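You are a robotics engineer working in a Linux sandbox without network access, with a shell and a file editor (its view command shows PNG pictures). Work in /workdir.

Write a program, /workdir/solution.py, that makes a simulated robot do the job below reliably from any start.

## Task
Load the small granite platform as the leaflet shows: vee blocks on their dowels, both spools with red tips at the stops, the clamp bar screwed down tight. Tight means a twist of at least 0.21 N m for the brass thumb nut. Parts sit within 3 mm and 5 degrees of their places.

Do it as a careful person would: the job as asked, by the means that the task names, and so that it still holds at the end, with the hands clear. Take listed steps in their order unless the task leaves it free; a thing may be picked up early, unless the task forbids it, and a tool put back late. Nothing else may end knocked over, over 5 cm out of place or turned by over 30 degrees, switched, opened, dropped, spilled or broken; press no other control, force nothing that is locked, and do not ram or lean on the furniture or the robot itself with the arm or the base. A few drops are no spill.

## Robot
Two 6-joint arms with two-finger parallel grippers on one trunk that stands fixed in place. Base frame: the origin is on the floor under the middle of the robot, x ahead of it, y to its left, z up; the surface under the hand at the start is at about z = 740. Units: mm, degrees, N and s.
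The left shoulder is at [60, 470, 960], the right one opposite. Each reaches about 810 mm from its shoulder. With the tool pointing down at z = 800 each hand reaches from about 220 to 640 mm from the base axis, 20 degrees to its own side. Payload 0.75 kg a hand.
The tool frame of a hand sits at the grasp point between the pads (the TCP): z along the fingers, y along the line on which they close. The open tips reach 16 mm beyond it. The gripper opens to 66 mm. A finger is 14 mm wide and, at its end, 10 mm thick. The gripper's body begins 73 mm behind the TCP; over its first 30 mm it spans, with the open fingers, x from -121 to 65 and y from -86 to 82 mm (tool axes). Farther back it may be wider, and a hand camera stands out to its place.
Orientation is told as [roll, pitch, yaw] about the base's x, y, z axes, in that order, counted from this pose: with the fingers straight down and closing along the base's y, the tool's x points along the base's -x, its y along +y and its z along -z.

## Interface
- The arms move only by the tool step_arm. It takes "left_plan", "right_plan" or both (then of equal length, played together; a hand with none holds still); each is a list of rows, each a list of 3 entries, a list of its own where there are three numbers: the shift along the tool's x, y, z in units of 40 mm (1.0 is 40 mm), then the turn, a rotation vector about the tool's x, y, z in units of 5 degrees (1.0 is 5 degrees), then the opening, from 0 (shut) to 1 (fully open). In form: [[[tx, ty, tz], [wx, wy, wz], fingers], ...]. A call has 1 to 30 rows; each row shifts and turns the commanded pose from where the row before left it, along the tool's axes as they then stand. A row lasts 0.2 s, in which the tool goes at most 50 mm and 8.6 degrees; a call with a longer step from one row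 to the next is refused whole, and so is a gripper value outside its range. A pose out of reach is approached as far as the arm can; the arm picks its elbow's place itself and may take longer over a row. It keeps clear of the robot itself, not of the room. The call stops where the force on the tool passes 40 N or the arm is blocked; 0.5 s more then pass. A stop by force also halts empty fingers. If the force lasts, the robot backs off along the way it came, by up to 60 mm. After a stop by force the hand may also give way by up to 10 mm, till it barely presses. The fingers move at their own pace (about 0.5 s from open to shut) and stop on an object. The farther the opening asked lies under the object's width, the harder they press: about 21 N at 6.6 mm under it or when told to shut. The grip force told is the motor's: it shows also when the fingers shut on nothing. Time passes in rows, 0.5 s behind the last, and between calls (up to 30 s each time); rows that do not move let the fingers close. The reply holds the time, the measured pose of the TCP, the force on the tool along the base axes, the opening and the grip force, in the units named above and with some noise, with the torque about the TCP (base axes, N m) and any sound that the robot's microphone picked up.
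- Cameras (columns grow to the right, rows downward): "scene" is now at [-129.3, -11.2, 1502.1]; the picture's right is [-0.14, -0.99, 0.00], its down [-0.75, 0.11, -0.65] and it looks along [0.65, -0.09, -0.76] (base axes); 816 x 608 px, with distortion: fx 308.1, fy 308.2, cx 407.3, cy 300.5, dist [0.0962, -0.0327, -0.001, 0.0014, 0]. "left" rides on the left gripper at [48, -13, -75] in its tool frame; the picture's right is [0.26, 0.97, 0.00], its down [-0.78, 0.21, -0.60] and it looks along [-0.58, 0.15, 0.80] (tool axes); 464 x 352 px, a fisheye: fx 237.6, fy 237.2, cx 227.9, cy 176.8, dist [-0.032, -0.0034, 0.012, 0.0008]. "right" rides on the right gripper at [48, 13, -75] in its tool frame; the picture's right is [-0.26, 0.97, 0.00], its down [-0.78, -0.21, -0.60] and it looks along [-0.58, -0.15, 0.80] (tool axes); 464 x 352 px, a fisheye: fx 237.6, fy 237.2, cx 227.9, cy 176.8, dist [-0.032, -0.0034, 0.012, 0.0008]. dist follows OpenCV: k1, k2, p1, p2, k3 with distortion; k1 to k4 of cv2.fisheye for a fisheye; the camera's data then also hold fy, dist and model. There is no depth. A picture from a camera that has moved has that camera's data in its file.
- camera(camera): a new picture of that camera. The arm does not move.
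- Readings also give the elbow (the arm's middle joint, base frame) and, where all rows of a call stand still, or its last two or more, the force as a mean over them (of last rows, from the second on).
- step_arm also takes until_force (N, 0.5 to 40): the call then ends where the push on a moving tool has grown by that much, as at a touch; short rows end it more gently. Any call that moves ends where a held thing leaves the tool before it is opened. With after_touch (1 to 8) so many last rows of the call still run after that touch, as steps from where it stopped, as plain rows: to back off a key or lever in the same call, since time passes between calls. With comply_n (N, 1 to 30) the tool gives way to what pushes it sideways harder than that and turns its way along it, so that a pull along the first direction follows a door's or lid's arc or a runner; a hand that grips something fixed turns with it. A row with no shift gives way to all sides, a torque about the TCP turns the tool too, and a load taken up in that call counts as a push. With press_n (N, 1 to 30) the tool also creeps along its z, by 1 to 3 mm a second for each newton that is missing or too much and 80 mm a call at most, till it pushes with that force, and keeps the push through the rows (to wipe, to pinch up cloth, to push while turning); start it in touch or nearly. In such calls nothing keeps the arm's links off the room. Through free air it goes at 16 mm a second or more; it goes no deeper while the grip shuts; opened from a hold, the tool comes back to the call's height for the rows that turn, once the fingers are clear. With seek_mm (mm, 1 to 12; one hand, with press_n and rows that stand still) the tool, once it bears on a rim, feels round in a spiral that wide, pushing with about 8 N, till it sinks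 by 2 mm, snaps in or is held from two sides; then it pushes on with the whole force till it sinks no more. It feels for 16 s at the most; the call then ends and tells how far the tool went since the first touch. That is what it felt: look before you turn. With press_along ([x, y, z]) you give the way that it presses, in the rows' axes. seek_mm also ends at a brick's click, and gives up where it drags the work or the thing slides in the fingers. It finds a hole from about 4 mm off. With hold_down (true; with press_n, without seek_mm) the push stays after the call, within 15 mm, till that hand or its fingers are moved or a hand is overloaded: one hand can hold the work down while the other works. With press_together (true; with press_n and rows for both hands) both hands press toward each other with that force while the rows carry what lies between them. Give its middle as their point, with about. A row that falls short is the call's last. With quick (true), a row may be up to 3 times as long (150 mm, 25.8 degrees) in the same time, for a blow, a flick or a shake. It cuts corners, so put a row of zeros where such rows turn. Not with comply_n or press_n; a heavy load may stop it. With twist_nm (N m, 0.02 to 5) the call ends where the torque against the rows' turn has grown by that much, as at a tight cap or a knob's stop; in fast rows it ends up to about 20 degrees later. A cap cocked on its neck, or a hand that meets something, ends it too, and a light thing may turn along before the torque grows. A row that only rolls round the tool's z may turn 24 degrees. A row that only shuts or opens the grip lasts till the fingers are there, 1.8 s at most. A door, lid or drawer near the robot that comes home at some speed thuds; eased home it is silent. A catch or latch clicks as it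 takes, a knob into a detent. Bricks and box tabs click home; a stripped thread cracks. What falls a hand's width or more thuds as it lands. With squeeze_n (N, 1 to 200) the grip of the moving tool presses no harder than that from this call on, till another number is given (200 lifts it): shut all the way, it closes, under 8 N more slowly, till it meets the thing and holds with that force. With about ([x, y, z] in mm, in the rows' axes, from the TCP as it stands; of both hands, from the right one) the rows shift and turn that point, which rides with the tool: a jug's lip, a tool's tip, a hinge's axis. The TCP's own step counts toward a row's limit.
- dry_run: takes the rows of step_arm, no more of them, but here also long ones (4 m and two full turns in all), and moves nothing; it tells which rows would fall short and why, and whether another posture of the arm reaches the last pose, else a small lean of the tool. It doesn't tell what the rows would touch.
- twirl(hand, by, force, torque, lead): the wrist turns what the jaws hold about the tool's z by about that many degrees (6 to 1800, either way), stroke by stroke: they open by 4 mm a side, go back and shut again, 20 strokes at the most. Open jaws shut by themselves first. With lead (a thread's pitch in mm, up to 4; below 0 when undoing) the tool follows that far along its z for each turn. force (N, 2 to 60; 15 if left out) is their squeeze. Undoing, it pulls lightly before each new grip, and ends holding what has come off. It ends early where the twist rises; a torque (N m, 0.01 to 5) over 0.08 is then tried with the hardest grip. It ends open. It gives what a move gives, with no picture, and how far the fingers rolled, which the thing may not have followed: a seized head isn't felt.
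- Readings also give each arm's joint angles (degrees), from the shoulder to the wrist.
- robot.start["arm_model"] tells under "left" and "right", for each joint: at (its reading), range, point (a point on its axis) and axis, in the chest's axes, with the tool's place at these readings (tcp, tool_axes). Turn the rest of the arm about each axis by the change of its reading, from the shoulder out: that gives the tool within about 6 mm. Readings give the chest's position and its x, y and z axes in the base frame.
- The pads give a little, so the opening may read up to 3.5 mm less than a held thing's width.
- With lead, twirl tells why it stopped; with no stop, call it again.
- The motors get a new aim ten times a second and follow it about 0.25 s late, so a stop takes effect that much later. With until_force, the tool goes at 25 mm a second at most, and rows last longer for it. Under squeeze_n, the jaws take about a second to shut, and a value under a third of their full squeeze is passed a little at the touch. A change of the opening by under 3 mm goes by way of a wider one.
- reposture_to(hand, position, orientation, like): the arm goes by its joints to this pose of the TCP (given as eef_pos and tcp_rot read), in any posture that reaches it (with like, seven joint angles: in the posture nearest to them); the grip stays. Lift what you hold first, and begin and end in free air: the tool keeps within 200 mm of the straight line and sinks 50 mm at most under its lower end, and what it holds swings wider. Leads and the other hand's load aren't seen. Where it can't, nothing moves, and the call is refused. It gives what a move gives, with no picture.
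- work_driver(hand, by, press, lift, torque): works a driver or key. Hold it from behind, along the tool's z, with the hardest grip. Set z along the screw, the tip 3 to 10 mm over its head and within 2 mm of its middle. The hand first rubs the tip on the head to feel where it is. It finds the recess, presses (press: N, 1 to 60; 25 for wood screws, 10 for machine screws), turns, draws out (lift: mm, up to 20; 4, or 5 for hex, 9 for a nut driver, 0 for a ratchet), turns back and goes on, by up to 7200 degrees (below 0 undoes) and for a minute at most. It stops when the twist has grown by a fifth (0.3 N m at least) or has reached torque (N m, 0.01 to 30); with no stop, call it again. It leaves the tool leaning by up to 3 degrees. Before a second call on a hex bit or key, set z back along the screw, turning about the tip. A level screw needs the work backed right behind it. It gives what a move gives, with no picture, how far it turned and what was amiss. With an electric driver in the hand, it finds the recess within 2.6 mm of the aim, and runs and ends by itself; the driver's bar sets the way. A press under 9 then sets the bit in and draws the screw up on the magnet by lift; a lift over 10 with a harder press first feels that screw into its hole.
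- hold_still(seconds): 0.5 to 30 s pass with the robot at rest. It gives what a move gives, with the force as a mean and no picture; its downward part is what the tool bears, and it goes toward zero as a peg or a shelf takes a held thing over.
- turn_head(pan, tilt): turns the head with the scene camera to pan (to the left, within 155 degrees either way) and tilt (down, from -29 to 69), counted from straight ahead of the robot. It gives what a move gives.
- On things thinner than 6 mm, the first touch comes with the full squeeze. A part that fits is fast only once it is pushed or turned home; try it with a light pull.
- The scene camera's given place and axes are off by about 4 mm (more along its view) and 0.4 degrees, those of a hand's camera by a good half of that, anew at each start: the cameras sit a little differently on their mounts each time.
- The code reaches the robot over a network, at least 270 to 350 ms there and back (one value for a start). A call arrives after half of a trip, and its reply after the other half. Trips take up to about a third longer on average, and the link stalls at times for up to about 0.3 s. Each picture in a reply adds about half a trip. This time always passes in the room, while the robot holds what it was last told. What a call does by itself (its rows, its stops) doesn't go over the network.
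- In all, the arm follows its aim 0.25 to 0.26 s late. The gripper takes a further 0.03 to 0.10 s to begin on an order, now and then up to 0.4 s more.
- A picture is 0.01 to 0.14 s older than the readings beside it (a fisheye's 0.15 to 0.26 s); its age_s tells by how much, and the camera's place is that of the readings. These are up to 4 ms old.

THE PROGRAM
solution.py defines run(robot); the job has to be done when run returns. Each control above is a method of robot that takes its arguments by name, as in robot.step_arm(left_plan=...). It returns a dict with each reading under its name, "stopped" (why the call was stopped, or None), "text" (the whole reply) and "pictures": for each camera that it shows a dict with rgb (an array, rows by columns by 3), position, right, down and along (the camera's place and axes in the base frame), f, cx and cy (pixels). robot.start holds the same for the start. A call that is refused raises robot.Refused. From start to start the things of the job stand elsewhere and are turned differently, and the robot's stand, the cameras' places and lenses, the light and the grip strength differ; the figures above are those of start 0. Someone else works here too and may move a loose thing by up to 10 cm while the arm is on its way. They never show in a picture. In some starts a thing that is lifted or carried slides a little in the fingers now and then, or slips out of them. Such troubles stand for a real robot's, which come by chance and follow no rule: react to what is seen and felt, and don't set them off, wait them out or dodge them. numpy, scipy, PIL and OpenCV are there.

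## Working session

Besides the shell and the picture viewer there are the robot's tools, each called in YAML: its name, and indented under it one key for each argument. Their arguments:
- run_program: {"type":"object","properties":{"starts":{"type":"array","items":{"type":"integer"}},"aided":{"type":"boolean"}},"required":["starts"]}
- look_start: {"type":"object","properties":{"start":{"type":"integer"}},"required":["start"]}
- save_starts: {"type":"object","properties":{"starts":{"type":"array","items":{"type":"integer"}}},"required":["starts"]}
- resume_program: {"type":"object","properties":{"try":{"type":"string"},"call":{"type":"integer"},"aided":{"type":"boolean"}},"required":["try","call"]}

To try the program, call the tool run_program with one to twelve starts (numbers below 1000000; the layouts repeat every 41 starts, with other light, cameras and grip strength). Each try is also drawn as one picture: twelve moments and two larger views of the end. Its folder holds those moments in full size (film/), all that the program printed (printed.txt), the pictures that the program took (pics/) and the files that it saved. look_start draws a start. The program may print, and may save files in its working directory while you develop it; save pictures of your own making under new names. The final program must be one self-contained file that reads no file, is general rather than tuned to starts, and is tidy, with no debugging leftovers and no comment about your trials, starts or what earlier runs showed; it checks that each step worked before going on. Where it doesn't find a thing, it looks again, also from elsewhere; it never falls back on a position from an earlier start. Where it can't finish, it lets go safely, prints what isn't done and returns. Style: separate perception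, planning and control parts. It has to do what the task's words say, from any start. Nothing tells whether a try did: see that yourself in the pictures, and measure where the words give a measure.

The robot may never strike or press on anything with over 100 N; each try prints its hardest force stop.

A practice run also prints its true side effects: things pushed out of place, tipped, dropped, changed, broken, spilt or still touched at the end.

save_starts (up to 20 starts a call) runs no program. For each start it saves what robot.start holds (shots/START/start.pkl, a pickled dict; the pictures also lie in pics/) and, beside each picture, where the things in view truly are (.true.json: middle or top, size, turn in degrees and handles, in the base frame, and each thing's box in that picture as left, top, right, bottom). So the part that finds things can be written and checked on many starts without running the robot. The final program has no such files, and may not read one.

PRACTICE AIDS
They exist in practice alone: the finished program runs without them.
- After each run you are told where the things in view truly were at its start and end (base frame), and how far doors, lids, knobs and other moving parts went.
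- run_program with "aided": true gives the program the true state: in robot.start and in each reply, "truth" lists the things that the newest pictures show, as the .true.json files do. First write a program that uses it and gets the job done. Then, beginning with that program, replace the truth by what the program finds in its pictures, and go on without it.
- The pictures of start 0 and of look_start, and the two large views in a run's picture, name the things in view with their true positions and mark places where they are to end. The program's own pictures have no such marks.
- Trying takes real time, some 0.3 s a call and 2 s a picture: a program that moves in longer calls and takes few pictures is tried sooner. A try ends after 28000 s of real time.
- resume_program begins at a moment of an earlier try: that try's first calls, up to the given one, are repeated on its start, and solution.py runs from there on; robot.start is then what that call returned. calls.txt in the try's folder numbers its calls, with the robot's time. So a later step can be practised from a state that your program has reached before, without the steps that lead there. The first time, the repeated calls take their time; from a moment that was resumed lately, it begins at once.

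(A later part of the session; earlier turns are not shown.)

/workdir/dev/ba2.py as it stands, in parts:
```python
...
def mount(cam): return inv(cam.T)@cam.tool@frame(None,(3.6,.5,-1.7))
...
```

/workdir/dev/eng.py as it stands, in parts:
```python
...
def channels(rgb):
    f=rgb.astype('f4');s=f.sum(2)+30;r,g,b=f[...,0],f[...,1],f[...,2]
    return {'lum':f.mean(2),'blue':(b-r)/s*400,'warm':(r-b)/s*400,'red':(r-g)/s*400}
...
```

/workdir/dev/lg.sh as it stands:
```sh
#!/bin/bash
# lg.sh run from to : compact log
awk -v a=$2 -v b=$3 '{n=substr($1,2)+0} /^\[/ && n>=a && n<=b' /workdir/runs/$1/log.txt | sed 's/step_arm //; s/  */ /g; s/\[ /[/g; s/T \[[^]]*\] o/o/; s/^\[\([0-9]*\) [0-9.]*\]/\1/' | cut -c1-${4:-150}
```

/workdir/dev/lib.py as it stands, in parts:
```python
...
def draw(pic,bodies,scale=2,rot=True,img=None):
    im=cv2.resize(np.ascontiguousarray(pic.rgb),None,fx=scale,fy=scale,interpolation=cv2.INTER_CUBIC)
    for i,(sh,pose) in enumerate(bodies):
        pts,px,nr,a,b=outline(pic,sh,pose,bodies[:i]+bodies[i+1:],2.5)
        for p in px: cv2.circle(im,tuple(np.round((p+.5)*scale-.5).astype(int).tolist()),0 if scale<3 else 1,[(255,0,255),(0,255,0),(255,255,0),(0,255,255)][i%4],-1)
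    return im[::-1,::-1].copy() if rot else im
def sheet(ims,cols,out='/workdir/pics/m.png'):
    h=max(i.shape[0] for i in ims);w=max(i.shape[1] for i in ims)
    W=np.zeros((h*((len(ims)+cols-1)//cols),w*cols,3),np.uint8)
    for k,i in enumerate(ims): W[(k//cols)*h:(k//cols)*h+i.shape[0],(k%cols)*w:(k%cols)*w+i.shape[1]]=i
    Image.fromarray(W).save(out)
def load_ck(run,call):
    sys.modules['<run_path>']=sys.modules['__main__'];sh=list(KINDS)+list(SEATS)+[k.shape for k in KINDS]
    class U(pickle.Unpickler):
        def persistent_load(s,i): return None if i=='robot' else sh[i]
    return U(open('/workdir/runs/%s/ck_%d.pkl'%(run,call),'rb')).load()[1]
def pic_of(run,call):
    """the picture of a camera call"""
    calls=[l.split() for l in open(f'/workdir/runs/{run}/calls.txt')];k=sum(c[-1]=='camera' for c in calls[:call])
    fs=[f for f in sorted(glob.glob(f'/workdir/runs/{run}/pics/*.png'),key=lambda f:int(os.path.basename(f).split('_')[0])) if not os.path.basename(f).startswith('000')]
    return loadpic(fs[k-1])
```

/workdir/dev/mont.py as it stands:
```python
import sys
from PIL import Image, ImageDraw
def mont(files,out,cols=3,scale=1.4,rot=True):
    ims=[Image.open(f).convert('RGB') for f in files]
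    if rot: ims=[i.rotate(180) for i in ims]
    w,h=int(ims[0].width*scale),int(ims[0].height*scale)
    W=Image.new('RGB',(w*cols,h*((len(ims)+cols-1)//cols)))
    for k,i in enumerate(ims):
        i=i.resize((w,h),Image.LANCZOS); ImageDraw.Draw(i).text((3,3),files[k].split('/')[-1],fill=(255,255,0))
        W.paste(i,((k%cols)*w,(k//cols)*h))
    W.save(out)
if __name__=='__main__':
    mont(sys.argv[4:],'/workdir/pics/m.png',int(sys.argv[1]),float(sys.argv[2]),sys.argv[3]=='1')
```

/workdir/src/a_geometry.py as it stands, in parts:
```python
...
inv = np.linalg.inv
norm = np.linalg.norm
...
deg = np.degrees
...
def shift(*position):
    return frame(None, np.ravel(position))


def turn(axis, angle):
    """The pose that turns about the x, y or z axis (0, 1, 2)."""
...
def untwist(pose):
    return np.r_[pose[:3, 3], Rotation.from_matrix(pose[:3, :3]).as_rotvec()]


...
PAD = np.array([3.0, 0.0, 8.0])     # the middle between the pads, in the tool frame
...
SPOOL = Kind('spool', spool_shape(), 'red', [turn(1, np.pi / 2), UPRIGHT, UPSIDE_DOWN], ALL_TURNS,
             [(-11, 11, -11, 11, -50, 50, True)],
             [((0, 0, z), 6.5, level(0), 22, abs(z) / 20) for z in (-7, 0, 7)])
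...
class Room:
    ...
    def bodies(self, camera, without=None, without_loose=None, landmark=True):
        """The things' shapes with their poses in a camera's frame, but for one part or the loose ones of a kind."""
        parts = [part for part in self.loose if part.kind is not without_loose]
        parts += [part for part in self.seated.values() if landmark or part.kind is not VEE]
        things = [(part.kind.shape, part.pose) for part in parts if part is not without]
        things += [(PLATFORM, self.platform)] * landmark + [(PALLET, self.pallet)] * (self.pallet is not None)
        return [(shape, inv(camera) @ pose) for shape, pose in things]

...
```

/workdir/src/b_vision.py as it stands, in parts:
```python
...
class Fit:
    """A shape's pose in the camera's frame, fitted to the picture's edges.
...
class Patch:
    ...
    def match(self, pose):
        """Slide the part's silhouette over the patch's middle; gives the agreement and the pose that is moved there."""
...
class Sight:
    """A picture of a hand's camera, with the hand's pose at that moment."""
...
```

View /workdir/pics/m.png

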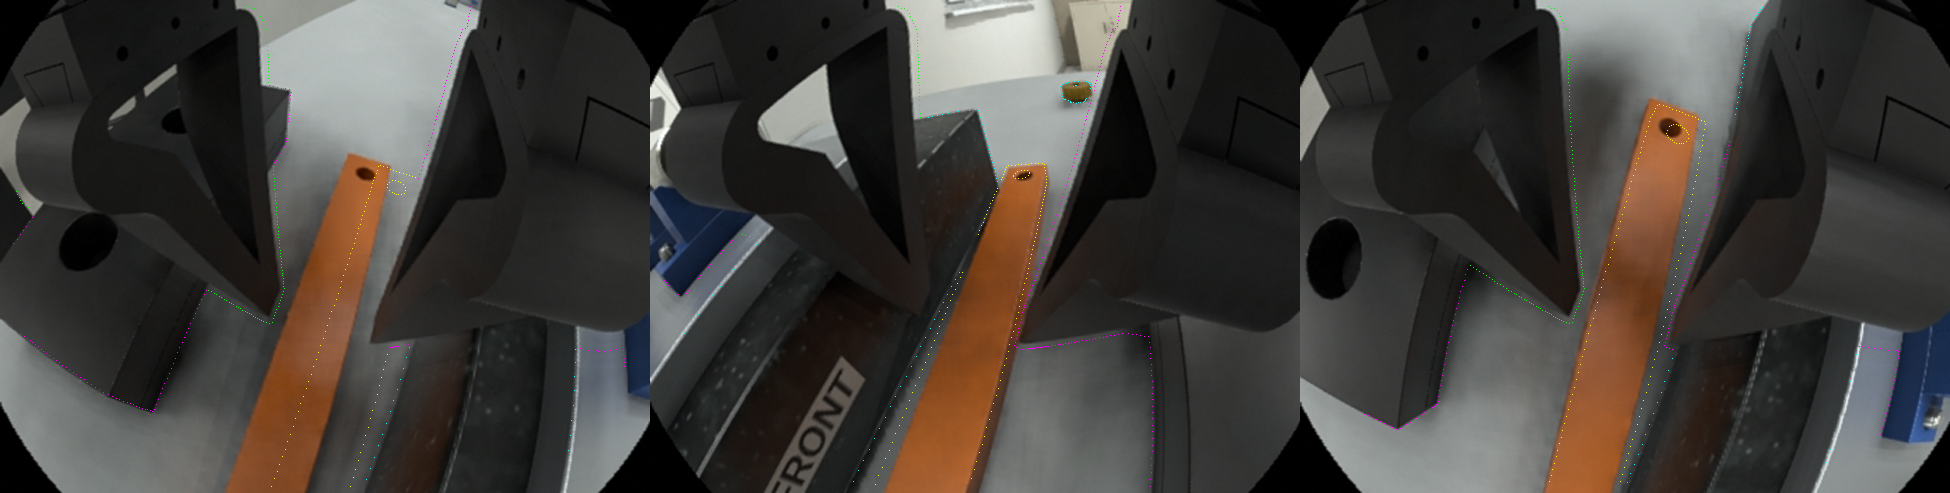

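```bash
cd /workdir && cat > dev/t33.py <<'EOF'
exec(open('/workdir/dev/lib.py').read())
job=load_ck('023_start10',132);room=job.room
hand=job.hands[0]
ims=[]
for call in (168,172,176,203,255,263):
    pic=pic_of('023_start10',call);s=Sight(pic,hand.calibration,23.5,room)
    best=None
    for tw in (SPOOL.twins[0],):
        g=inv(SPOOL.grips[72+52])
        others=s.covers
        fits=[Fit(pic,SPOOL.shape,hand.calibration.mount@g,others,hand.calibration.mount@shift(PAD),[2,1,2,.6,2,2],r,2.5) for r in ((4,3,2),(12,8,5,3,2))]
        print(call,[(round(f.share,2),f.count,f.expected) for f in fits])
    ims.append(draw(pic,[(SPOOL.shape,fits[1].pose)]+s.covers,1.4))
sheet(ims,3)
EOF
python3 dev/t33.py
```

```text
168 [(0.36, 99, 273), (0.37, 101, 273)]
172 [(0.39, 107, 272), (0.39, 107, 272)]
176 [(0.45, 122, 272), (0.45, 124, 273)]
203 [(0.48, 131, 274), (0.47, 129, 274)]
255 [(0.37, 103, 278), (0.42, 113, 272)]
263 [(0.38, 107, 285), (0.39, 106, 272)]
```

View /workdir/pics/m.png

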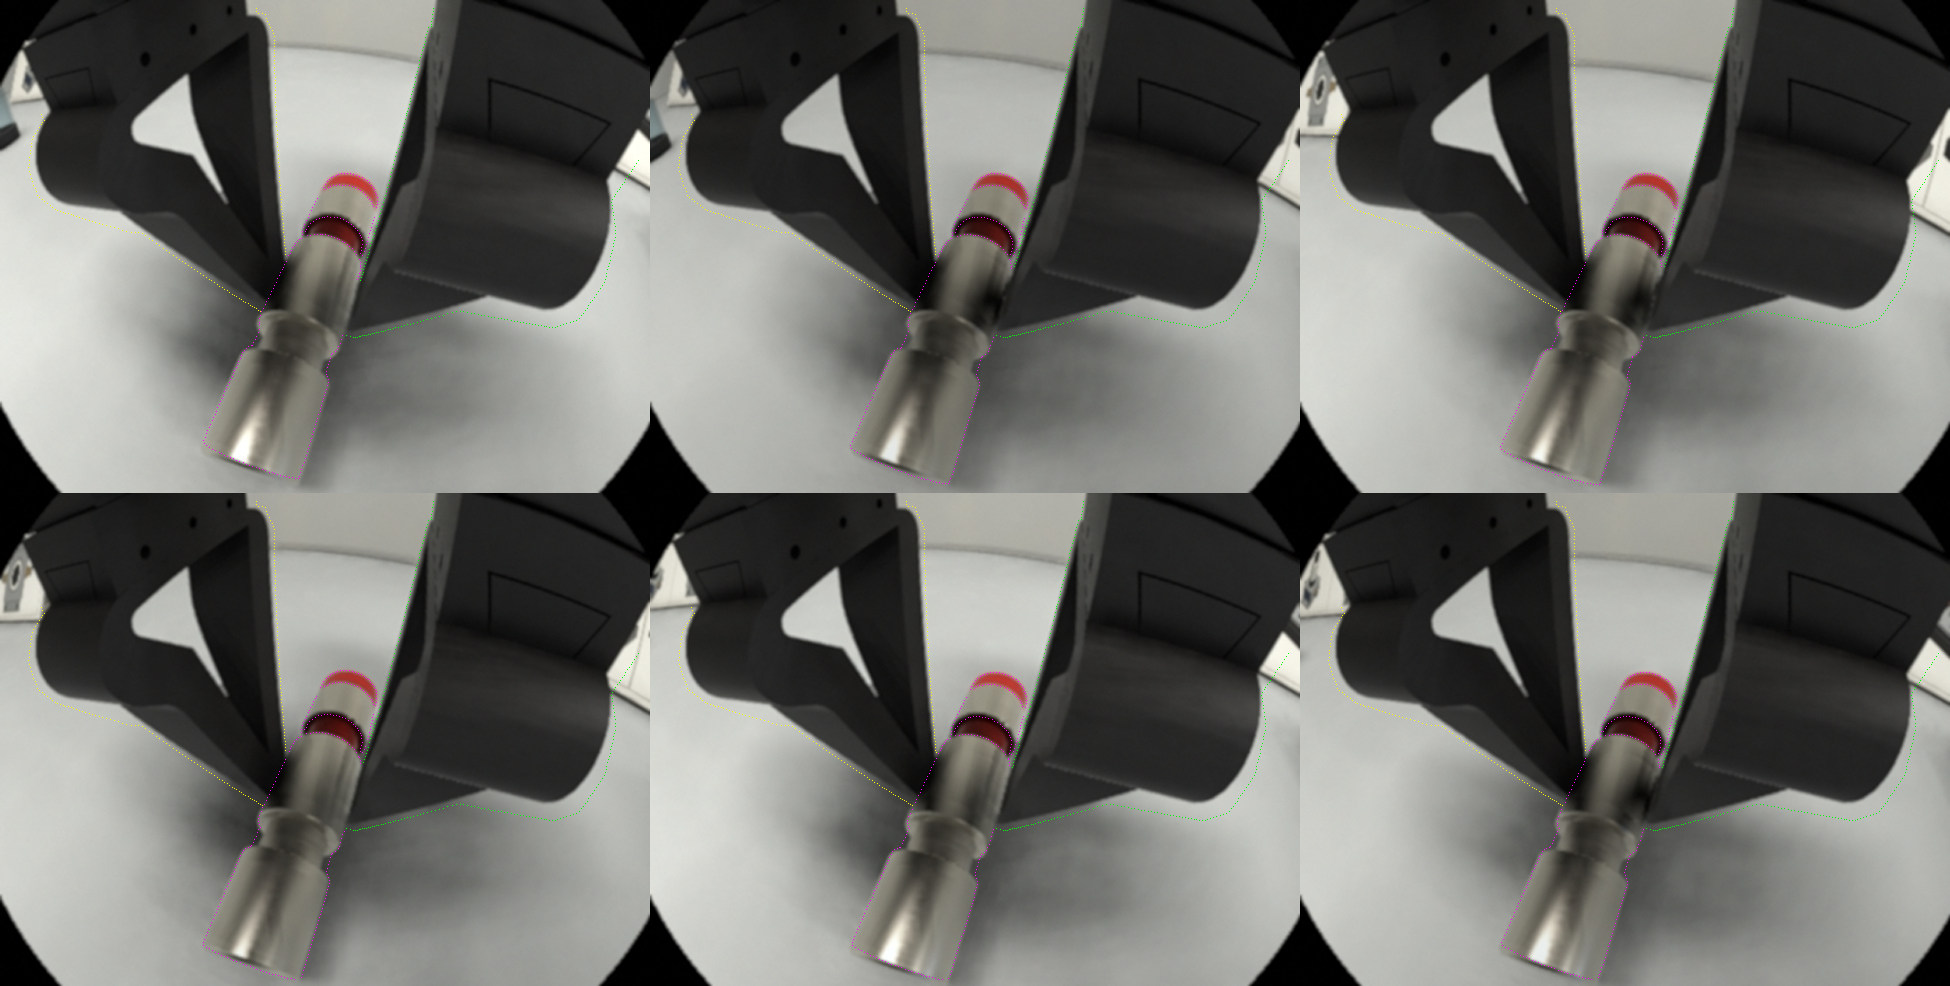

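```bash
cd /workdir && cat > dev/t34.py <<'EOF'
exec(open('/workdir/dev/lib.py').read())
import re
# held-spool pictures with the nominal grip, over many starts
cases=[]
for run in sorted(glob.glob('/workdir/runs/023_start*')):
    r=os.path.basename(run);grip=None;n=0
    for l in open(run+'/log.txt'):
        m=re.match(r'\[(\d+) [\d.]+\] leg (\w+)[a-z ]* (left|right) (\d+) (\d+)',l)
        if m: grip=(m.group(3),int(m.group(4))*72+int(m.group(5))//5) if m.group(2)=='spool' else None;n=0
        m=re.match(r'\[(\d+) [\d.]+\] +held ([\d.]+)',l)
        if m and grip and n<3: cases.append((r,int(m.group(1)),grip,float(m.group(2))));n+=1
cases+= [('023_start10',c,('left',124),21.5) for c in (168,172,255,263)]
print(len(cases))
data=[]
jobs={}
for r,call,(side,g),op in cases:
    if r not in jobs:
        cks=sorted(int(f.split('_')[-1][:-4]) for f in glob.glob(f'/workdir/runs/{r}/ck_*.pkl'));jobs[r]=load_ck(r,cks[min(4,len(cks)-1)])
    job=jobs[r];hand=job.hands[side=='right'];pic=pic_of(r,call);s=Sight(pic,hand.calibration,op+2,job.room)
    job.room.loose=[]
    data.append((r,call,pic,s.covers+job.room.bodies(s.camera),hand.calibration.mount,inv(SPOOL.grips[g])))
old=edge_rule
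def test(name,k,least):
    global edge_rule
    def rule(a,b):
        if a=='steel' and b in('plate','none'): return 'x',1,least
        return old(a,b)
    edge_rule=rule;sh=[];ps=[];bad=[]
    for r,call,pic,others,mount,g in data:
        pic.channels['x']=pic.channels['orange']-k*pic.channels['light']
        f=max((Fit(pic,SPOOL.shape,mount@g,others,mount@shift(PAD),[2,1,2,.6,2,2],rr,2.5) for rr in ((4,3,2),(12,8,5,3,2))),key=lambda f:f.share)
        sh.append(f.share);ps.append(inv(mount)@f.pose)
        w=Fit(pic,SPOOL.shape,mount@g@shift(0,0,22)@turn(1,.5),others,mount@shift(PAD),[2,1,2,.6,2,2],(4,3,2),2.5);bad.append(w.share)
    d=[untwist(inv(a)@b) for a,b,x,y in zip(ps,ps[1:],cases,cases[1:]) if x[0]==y[0] and x[2]==y[2] and y[1]-x[1]<6]
    print(name,'share pct',np.percentile(sh,[0,5,25,50]),'wrong',np.percentile(bad,[50,95,100]),'repeat mm',np.percentile(norm(np.array(d)[:,:3],axis=1),[50,90]),'deg',deg(np.percentile(norm(np.array(d)[:,3:5],axis=1),[50,90])))
for k,least in ((0,4),(0,2.5),(.05,4),(.1,4),(.1,6),(.2,5),(.2,8),(.4,8)): test((k,least),k,least)
EOF
python3 dev/t34.py
```

```text
107
(0, 4) share pct [0.24 0.44 0.59 0.64] wrong [0.03 0.07 0.13] repeat mm [0.2 1.4] deg [0.17 0.64]
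(0, 2.5) share pct [0.26 0.58 0.62 0.68] wrong [0.05 0.08 0.15] repeat mm [0.2 0.8] deg [0.19 0.52]
(0.05, 4) share pct [0.29 0.43 0.6  0.64] wrong [0.04 0.08 0.12] repeat mm [0.22 1.24] deg [0.23 0.65]
(0.1, 4) share pct [0.29 0.45 0.58 0.66] wrong [0.04 0.08 0.15] repeat mm [0.22 1.3 ] deg [0.25 0.64]
(0.1, 6) share pct [0.29 0.38 0.52 0.62] wrong [0.04 0.07 0.15] repeat mm [0.25 1.32] deg [0.22 0.76]
(0.2, 5) share pct [0.29 0.42 0.56 0.64] wrong [0.04 0.08 0.13] repeat mm [0.25 1.1 ] deg [0.23 0.51]
(0.2, 8) share pct [0.29 0.36 0.51 0.61] wrong [0.03 0.07 0.15] repeat mm [0.25 1.31] deg [0.22 0.51]
(0.4, 8) share pct [0.3  0.4  0.53 0.63] wrong [0.04 0.08 0.15] repeat mm [0.24 1.07] deg [0.22 0.56]
```

```bash
cd /workdir && dev/lg.sh 023_start10 409 700 170 | grep -v stock | grep -E "SETBACK|leg |TRUE.*nut|gripped|filled|seen|line up|tight" | head -120
```

```text
409 filled clamp bar
413 leg thumb nut right 0 210 None 4.1
420 TRUE {name: brass thumb nut, centre: [445, -83, 749], yaw: 177, tilt: 0}
420 gripped 28.4 of 30 32.1
421 TRUE {name: brass thumb nut, centre: [444, -84, 763], yaw: 177, tilt: 0}
422 TRUE {name: brass thumb nut, centre: [443, -84, 763], yaw: 177, tilt: 0}
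423 TRUE {name: brass thumb nut, centre: [443, -84, 837], yaw: 177, tilt: 0}
424 TRUE {name: brass thumb nut, centre: [513, -106, 838], yaw: -82, tilt: 90}
425 TRUE {name: brass thumb nut, centre: [515, -107, 778], yaw: -82, tilt: 90}
426 TRUE {name: brass thumb nut, centre: [515, -107, 777], yaw: -82, tilt: 90}
427 TRUE {name: brass thumb nut, centre: [511, -105, 763], yaw: -82, tilt: 90}
428 TRUE {name: brass thumb nut, centre: [512, -107, 758], yaw: -82, tilt: 90}
429 TRUE {name: brass thumb nut, centre: [512, -107, 755], yaw: -82, tilt: 90}
430 TRUE {name: brass thumb nut, centre: [513, -107, 755], yaw: -82, tilt: 90}
431 TRUE {name: brass thumb nut, centre: [513, -106, 755], yaw: -82, tilt: 90}
432 TRUE {name: brass thumb nut, centre: [514, -108, 755], yaw: -82, tilt: 90}
435 leg thumb nut right 0 305 None 6.5
443 gripped 28.4 of 30 32.6
444 TRUE {name: brass thumb nut, centre: [513, -109, 768], yaw: -82, tilt: 90}
445 TRUE {name: brass thumb nut, centre: [513, -109, 768], yaw: -83, tilt: 90}
446 TRUE {name: brass thumb nut, centre: [514, -110, 846], yaw: -83, tilt: 90}
447 TRUE {name: brass thumb nut, centre: [363, -86, 836], yaw: 174, tilt: 2}
448 TRUE {name: brass thumb nut, centre: [364, -86, 772], yaw: 173, tilt: 3}
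450 TRUE {name: brass thumb nut, centre: [362, -87, 758], yaw: 174, tilt: 4}
451 TRUE {name: brass thumb nut, centre: [363, -87, 751], yaw: 174, tilt: 4}
452 TRUE {name: brass thumb nut, centre: [364, -87, 749], yaw: 173, tilt: 4}
453 TRUE {name: brass thumb nut, centre: [364, -86, 749], yaw: 173, tilt: 4}
454 TRUE {name: brass thumb nut, centre: [365, -86, 748], yaw: 175, tilt: 0}
455 TRUE {name: brass thumb nut, centre: [365, -85, 749], yaw: 175, tilt: 0}
460 leg thumb nut left 0 210 None 4.0
470 TRUE {name: brass thumb nut, centre: [366, -85, 749], yaw: 176, tilt: 0}
470 gripped 28.6 of 30 32.6
471 TRUE {name: brass thumb nut, centre: [366, -86, 762], yaw: 176, tilt: 0}
473 TRUE {name: brass thumb nut, centre: [366, -85, 964], yaw: 176, tilt: 0}
474 TRUE {name: brass thumb nut, centre: [566, 468, 963], yaw: 43, tilt: 90}
475 TRUE {name: brass thumb nut, centre: [562, 489, 967], yaw: 51, tilt: 92}
476 TRUE {name: brass thumb nut, centre: [563, 491, 779], yaw: 52, tilt: 92}
477 TRUE {name: brass thumb nut, centre: [563, 491, 778], yaw: 52, tilt: 92}
478 TRUE {name: brass thumb nut, centre: [562, 491, 763], yaw: 51, tilt: 92}
479 TRUE {name: brass thumb nut, centre: [562, 492, 759], yaw: 51, tilt: 92}
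480 TRUE {name: brass thumb nut, centre: [561, 491, 755], yaw: 51, tilt: 92}
481 TRUE {name: brass thumb nut, centre: [563, 492, 755], yaw: 51, tilt: 92}
482 TRUE {name: brass thumb nut, centre: [564, 492, 755], yaw: 49, tilt: 90}
484 TRUE {name: brass thumb nut, centre: [563, 490, 755], yaw: 49, tilt: 90}
487 leg thumb nut left 0 45 left thumb nut 1.6
494 TRUE {name: brass thumb nut, centre: [563, 490, 755], yaw: 47, tilt: 90}
494 gripped 28.6 of 30 32.4
495 TRUE {name: brass thumb nut, centre: [564, 490, 769], yaw: 47, tilt: 90}
496 TRUE {name: brass thumb nut, centre: [563, 490, 769], yaw: 47, tilt: 90}
497 TRUE {name: brass thumb nut, centre: [563, 489, 930], yaw: 47, tilt: 90}
498 TRUE {name: brass thumb nut, centre: [547, 200, 933], yaw: -105, tilt: 2}
499 TRUE {name: brass thumb nut, centre: [547, 201, 910], yaw: -105, tilt: 2}
500 TRUE {name: brass thumb nut, centre: [547, 201, 909], yaw: -105, tilt: 2}
501 TRUE {name: brass thumb nut, centre: [547, 200, 895], yaw: -105, tilt: 2}
502 line up [1.7 2.1 0.3] [0.1 -1. 0.2]
503 TRUE {name: brass thumb nut, centre: [547, 197, 896], yaw: -105, tilt: 2}
504 line up [1.6 -0.5 1.6] [0. -0.5 -0.1]
505 TRUE {name: brass thumb nut, centre: [547, 199, 896], yaw: -105, tilt: 1}
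506 TRUE {name: brass thumb nut, centre: [547, 200, 896], yaw: -105, tilt: 1}
506 line up [1.9 1.8 0.9] [0. -0.1 -0. ]
507 TRUE {name: brass thumb nut, centre: [546, 199, 896], yaw: -105, tilt: 1}
508 line up [0.9 0.9 1.3] [0.2 -0.1 -0.1]
509 TRUE {name: brass thumb nut, centre: [546, 198, 888], yaw: -105, tilt: 1}
510 TRUE {name: brass thumb nut, centre: [545, 198, 883], yaw: -105, tilt: 0}
511 seen [-0. -0.5 7.4] [-1.6 1.2 0.7] [9.2 -10.6 -2. ]
512 TRUE {name: brass thumb nut, centre: [545, 198, 883], yaw: -146, tilt: 0}
513 seen [0. -0.7 6.6] [0. 1.5 -41.2] [2.1 -4.5 -0.5]
517 filled left thumb nut
526 TRUE {name: brass thumb nut, centre: [545, 198, 882], yaw: 34, tilt: 0}
527 TRUE {name: brass thumb nut, centre: [545, 198, 882], yaw: -139, tilt: 0}
528 TRUE {name: brass thumb nut, centre: [545, 198, 881], yaw: 51, tilt: 0}
530 TRUE {name: brass thumb nut, centre: [545, 198, 880], yaw: -115, tilt: 0}
531 TRUE {name: brass thumb nut, centre: [545, 198, 880], yaw: 66, tilt: 0}
532 TRUE {name: brass thumb nut, centre: [545, 198, 879], yaw: -106, tilt: 0}
534 TRUE {name: brass thumb nut, centre: [545, 198, 879], yaw: 82, tilt: 0}
535 TRUE {name: brass thumb nut, centre: [545, 198, 878], yaw: -85, tilt: 0}
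536 TRUE {name: brass thumb nut, centre: [545, 198, 877], yaw: 104, tilt: 0}
539 TRUE {name: brass thumb nut, centre: [545, 198, 877], yaw: -67, tilt: 0}
540 TRUE {name: brass thumb nut, centre: [545, 198, 876], yaw: 122, tilt: 0}
541 TRUE {name: brass thumb nut, centre: [545, 198, 876], yaw: 121, tilt: 0}
542 TRUE {name: brass thumb nut, centre: [545, 198, 876], yaw: -54, tilt: 0}
543 TRUE {name: brass thumb nut, centre: [545, 198, 876], yaw: -57, tilt: 0}
545 TRUE {name: brass thumb nut, centre: [545, 198, 875], yaw: -136, tilt: 0}
547 TRUE {name: brass thumb nut, centre: [545, 198, 875], yaw: -137, tilt: 0}
551 tight left thumb nut
554 leg thumb nut right 0 320 right thumb nut 1.3
563 TRUE {name: brass thumb nut, centre: [592, -128, 749], yaw: -23, tilt: 0}
563 gripped 29.2 of 30 32.2
564 TRUE {name: brass thumb nut, centre: [592, -128, 762], yaw: -23, tilt: 0}
566 TRUE {name: brass thumb nut, centre: [591, -128, 899], yaw: -23, tilt: 0}
567 TRUE {name: brass thumb nut, centre: [542, 21, 905], yaw: 5, tilt: 0}
568 TRUE {name: brass thumb nut, centre: [542, 22, 906], yaw: 5, tilt: 0}
569 TRUE {name: brass thumb nut, centre: [544, 23, 895], yaw: 6, tilt: 0}
570 TRUE {name: brass thumb nut, centre: [544, 24, 895], yaw: 6, tilt: 0}
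570 line up [-0.5 1.7 0.5] [-0.5 0.2 0.5]
571 TRUE {name: brass thumb nut, centre: [545, 23, 895], yaw: 6, tilt: 0}
572 line up [1.3 1.7 0. ] [-0. 0.1 0. ]
573 TRUE {name: brass thumb nut, centre: [543, 22, 896], yaw: 5, tilt: 0}
574 TRUE {name: brass thumb nut, centre: [543, 23, 896], yaw: 5, tilt: 0}
574 line up [-0.8 1.1 1.1] [-0.1 0.3 -0.2]
575 TRUE {name: brass thumb nut, centre: [543, 22, 896], yaw: 6, tilt: 0}
576 line up [-0.5 0.5 1.2] [0.1 -0. 0.2]
577 TRUE {name: brass thumb nut, centre: [543, 20, 890], yaw: 6, tilt: 0}
578 TRUE {name: brass thumb nut, centre: [543, 20, 886], yaw: 13, tilt: 16}
579 seen [1.7 0.4 10.9] [7.4 -14.7 3.3] [-6.6 -8.3 1.4]
580 TRUE {name: brass thumb nut, centre: [543, 20, 886], yaw: 13, tilt: 17}
581 seen [1.5 0.4 11. ] [7.7 -14.8 3. ] [-5.5 -5.9 2.8]
583 seen [1.3 0.4 11.1] [7.8 -15.1 3. ] [-5. -8. 3.]
584 TRUE {name: brass thumb nut, centre: [543, 21, 886], yaw: 13, tilt: 16}
585 seen [1.4 0.6 10.9] [7.7 -14.2 2.5] [-2.6 -4.5 3.3]
587 seen [1.5 0.5 10.9] [7.3 -14.6 3.1] [-7.5 -9.6 6.1]
588 TRUE {name: brass thumb nut, centre: [543, 21, 886], yaw: 14, tilt: 16}
589 seen [1.4 0.6 10.8] [7.5 -13.9 2.8] [1.8 1. 7.1]
590 TRUE {name: brass thumb nut, centre: [543, 21, 886], yaw: 14, tilt: 15}
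591 seen [1.4 0.6 10.8] [7.4 -13.7 2.8] [3.1 2.1 6.2]
592 TRUE {name: brass thumb nut, centre: [543, 21, 886], yaw: 14, tilt: 17}
593 seen [1.3 0.6 11. ] [8.1 -14.5 2.7] [-1.2 -4.9 7.9]
593 SETBACK the thumb nut does not go on
594 TRUE {name: brass thumb nut, centre: [542, 19, 914], yaw: 14, tilt: 16}
595 TRUE {name: brass thumb nut, centre: [542, 20, 914], yaw: 14, tilt: 16}
```

```bash
cd /workdir && dev/lg.sh 023_start10 409 487 190 | grep -E "found|pick |held|leg" | head -40; python3 - <<'EOF'
from PIL import Image
import glob
fs=[f for f in sorted(glob.glob('/workdir/runs/023_start10/c04*.jpg')) if int(f.split('/c')[-1][:4]) in (413,416,418,435,460,457,458,459,463,465,466,487)]
print(fs)
import sys; sys.path.insert(0,'/workdir/dev')
from mont import mont
mont(fs,'/workdir/pics/m.png',4,1.05)
EOF
```

```text
412 found thumb nut 0.95 63 [441.6 -98.1 748.5] [443.1 -101. 748.9] [0. 0. -1. 757.4]
412 found thumb nut 1.0 45 [592.6 -140.7 748.5] [593.4 -141.9 747.9] [-0. 0. 1. 739.4]
413 leg thumb nut right 0 210 None 4.1
416 pick thumb nut 20 share 0.69 61 [-2.1 5.2 6.6] [0.9 -0.2 0.5] [0.2 0.1 0.7]
418 pick thumb nut 0 share 0.8 87 [0.3 0.5 0.6] [0.2 -0. 0.2] [0.1 0.1 0.3]
422 held 28.4 moved [0.3 0.6 1.6] [-0. -0.4 -0. ] F [8.7 6.2 -6.5]
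426 held 28.4 moved [-1.7 -0.8 2.9] [-0. -0.4 -0.1] F [-3.5 -4.8 4.2]
435 found thumb nut 1.0 81 [511.5 -117.8 754.8] [511.6 -117.3 753.4] [-0. 1. -0. 753.5]
435 found thumb nut 1.0 39 [583.2 -132.7 754.8] [590.2 -137. 747.9] [-0. -0. 1. 739.4]
435 leg thumb nut right 0 305 None 6.5
439 pick thumb nut 20 share 0.82 82 [-1.7 -1.1 -5.2] [0. 0.3 -0.7] [0.2 0.1 0.8]
441 pick thumb nut 0 share 0.79 92 [0.2 0.1 0.6] [-0. 0. 0.] [0.1 0.1 0.4]
445 held 28.4 SLID moved [1.2 0.2 -1.1] [-0. 2.8 0.6] F [5.8 5.9 -6.9]
449 held 28.4 SLID moved [-0.6 -1.4 1.7] [0.6 1.1 -0.1] F [-5.5 -3.7 3.2]
460 found thumb nut 0.98 63 [363.2 -99.8 748.5] [364.3 -102.3 748.9] [0. 0. -1. 757.4]
460 leg thumb nut left 0 210 None 4.0
464 pick thumb nut 20 share 1.0 86 [-1.3 3.5 4.2] [-0.7 0.1 0.2] [0.1 0.1 0.4]
468 pick thumb nut 0 share 0.92 102 [-0.4 0. 0.1] [-0.5 0.2 -0.1] [0.1 0.1 0.3]
472 held 28.6 moved [-0.6 0.4 -1.1] [-0.1 0.9 -0.5] F [3.9 -9.5 -6.2]
477 held 28.6 moved [-0.5 0.2 0.9] [-0.1 0.1 -0.7] F [1.8 0.8 0.8]
487 found thumb nut 0.69 44 [556.7 479.8 754.8] [556.7 481.1 754. ] [-0. 1. -0. 754.]
487 leg thumb nut left 0 45 left thumb nut 1.6
['/workdir/runs/023_start10/c0416_right.jpg', '/workdir/runs/023_start10/c0418_right.jpg', '/workdir/runs/023_start10/c0435_right.jpg', '/workdir/runs/023_start10/c0460_left.jpg', '/workdir/runs/023_start10/c0487_left.jpg']
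```

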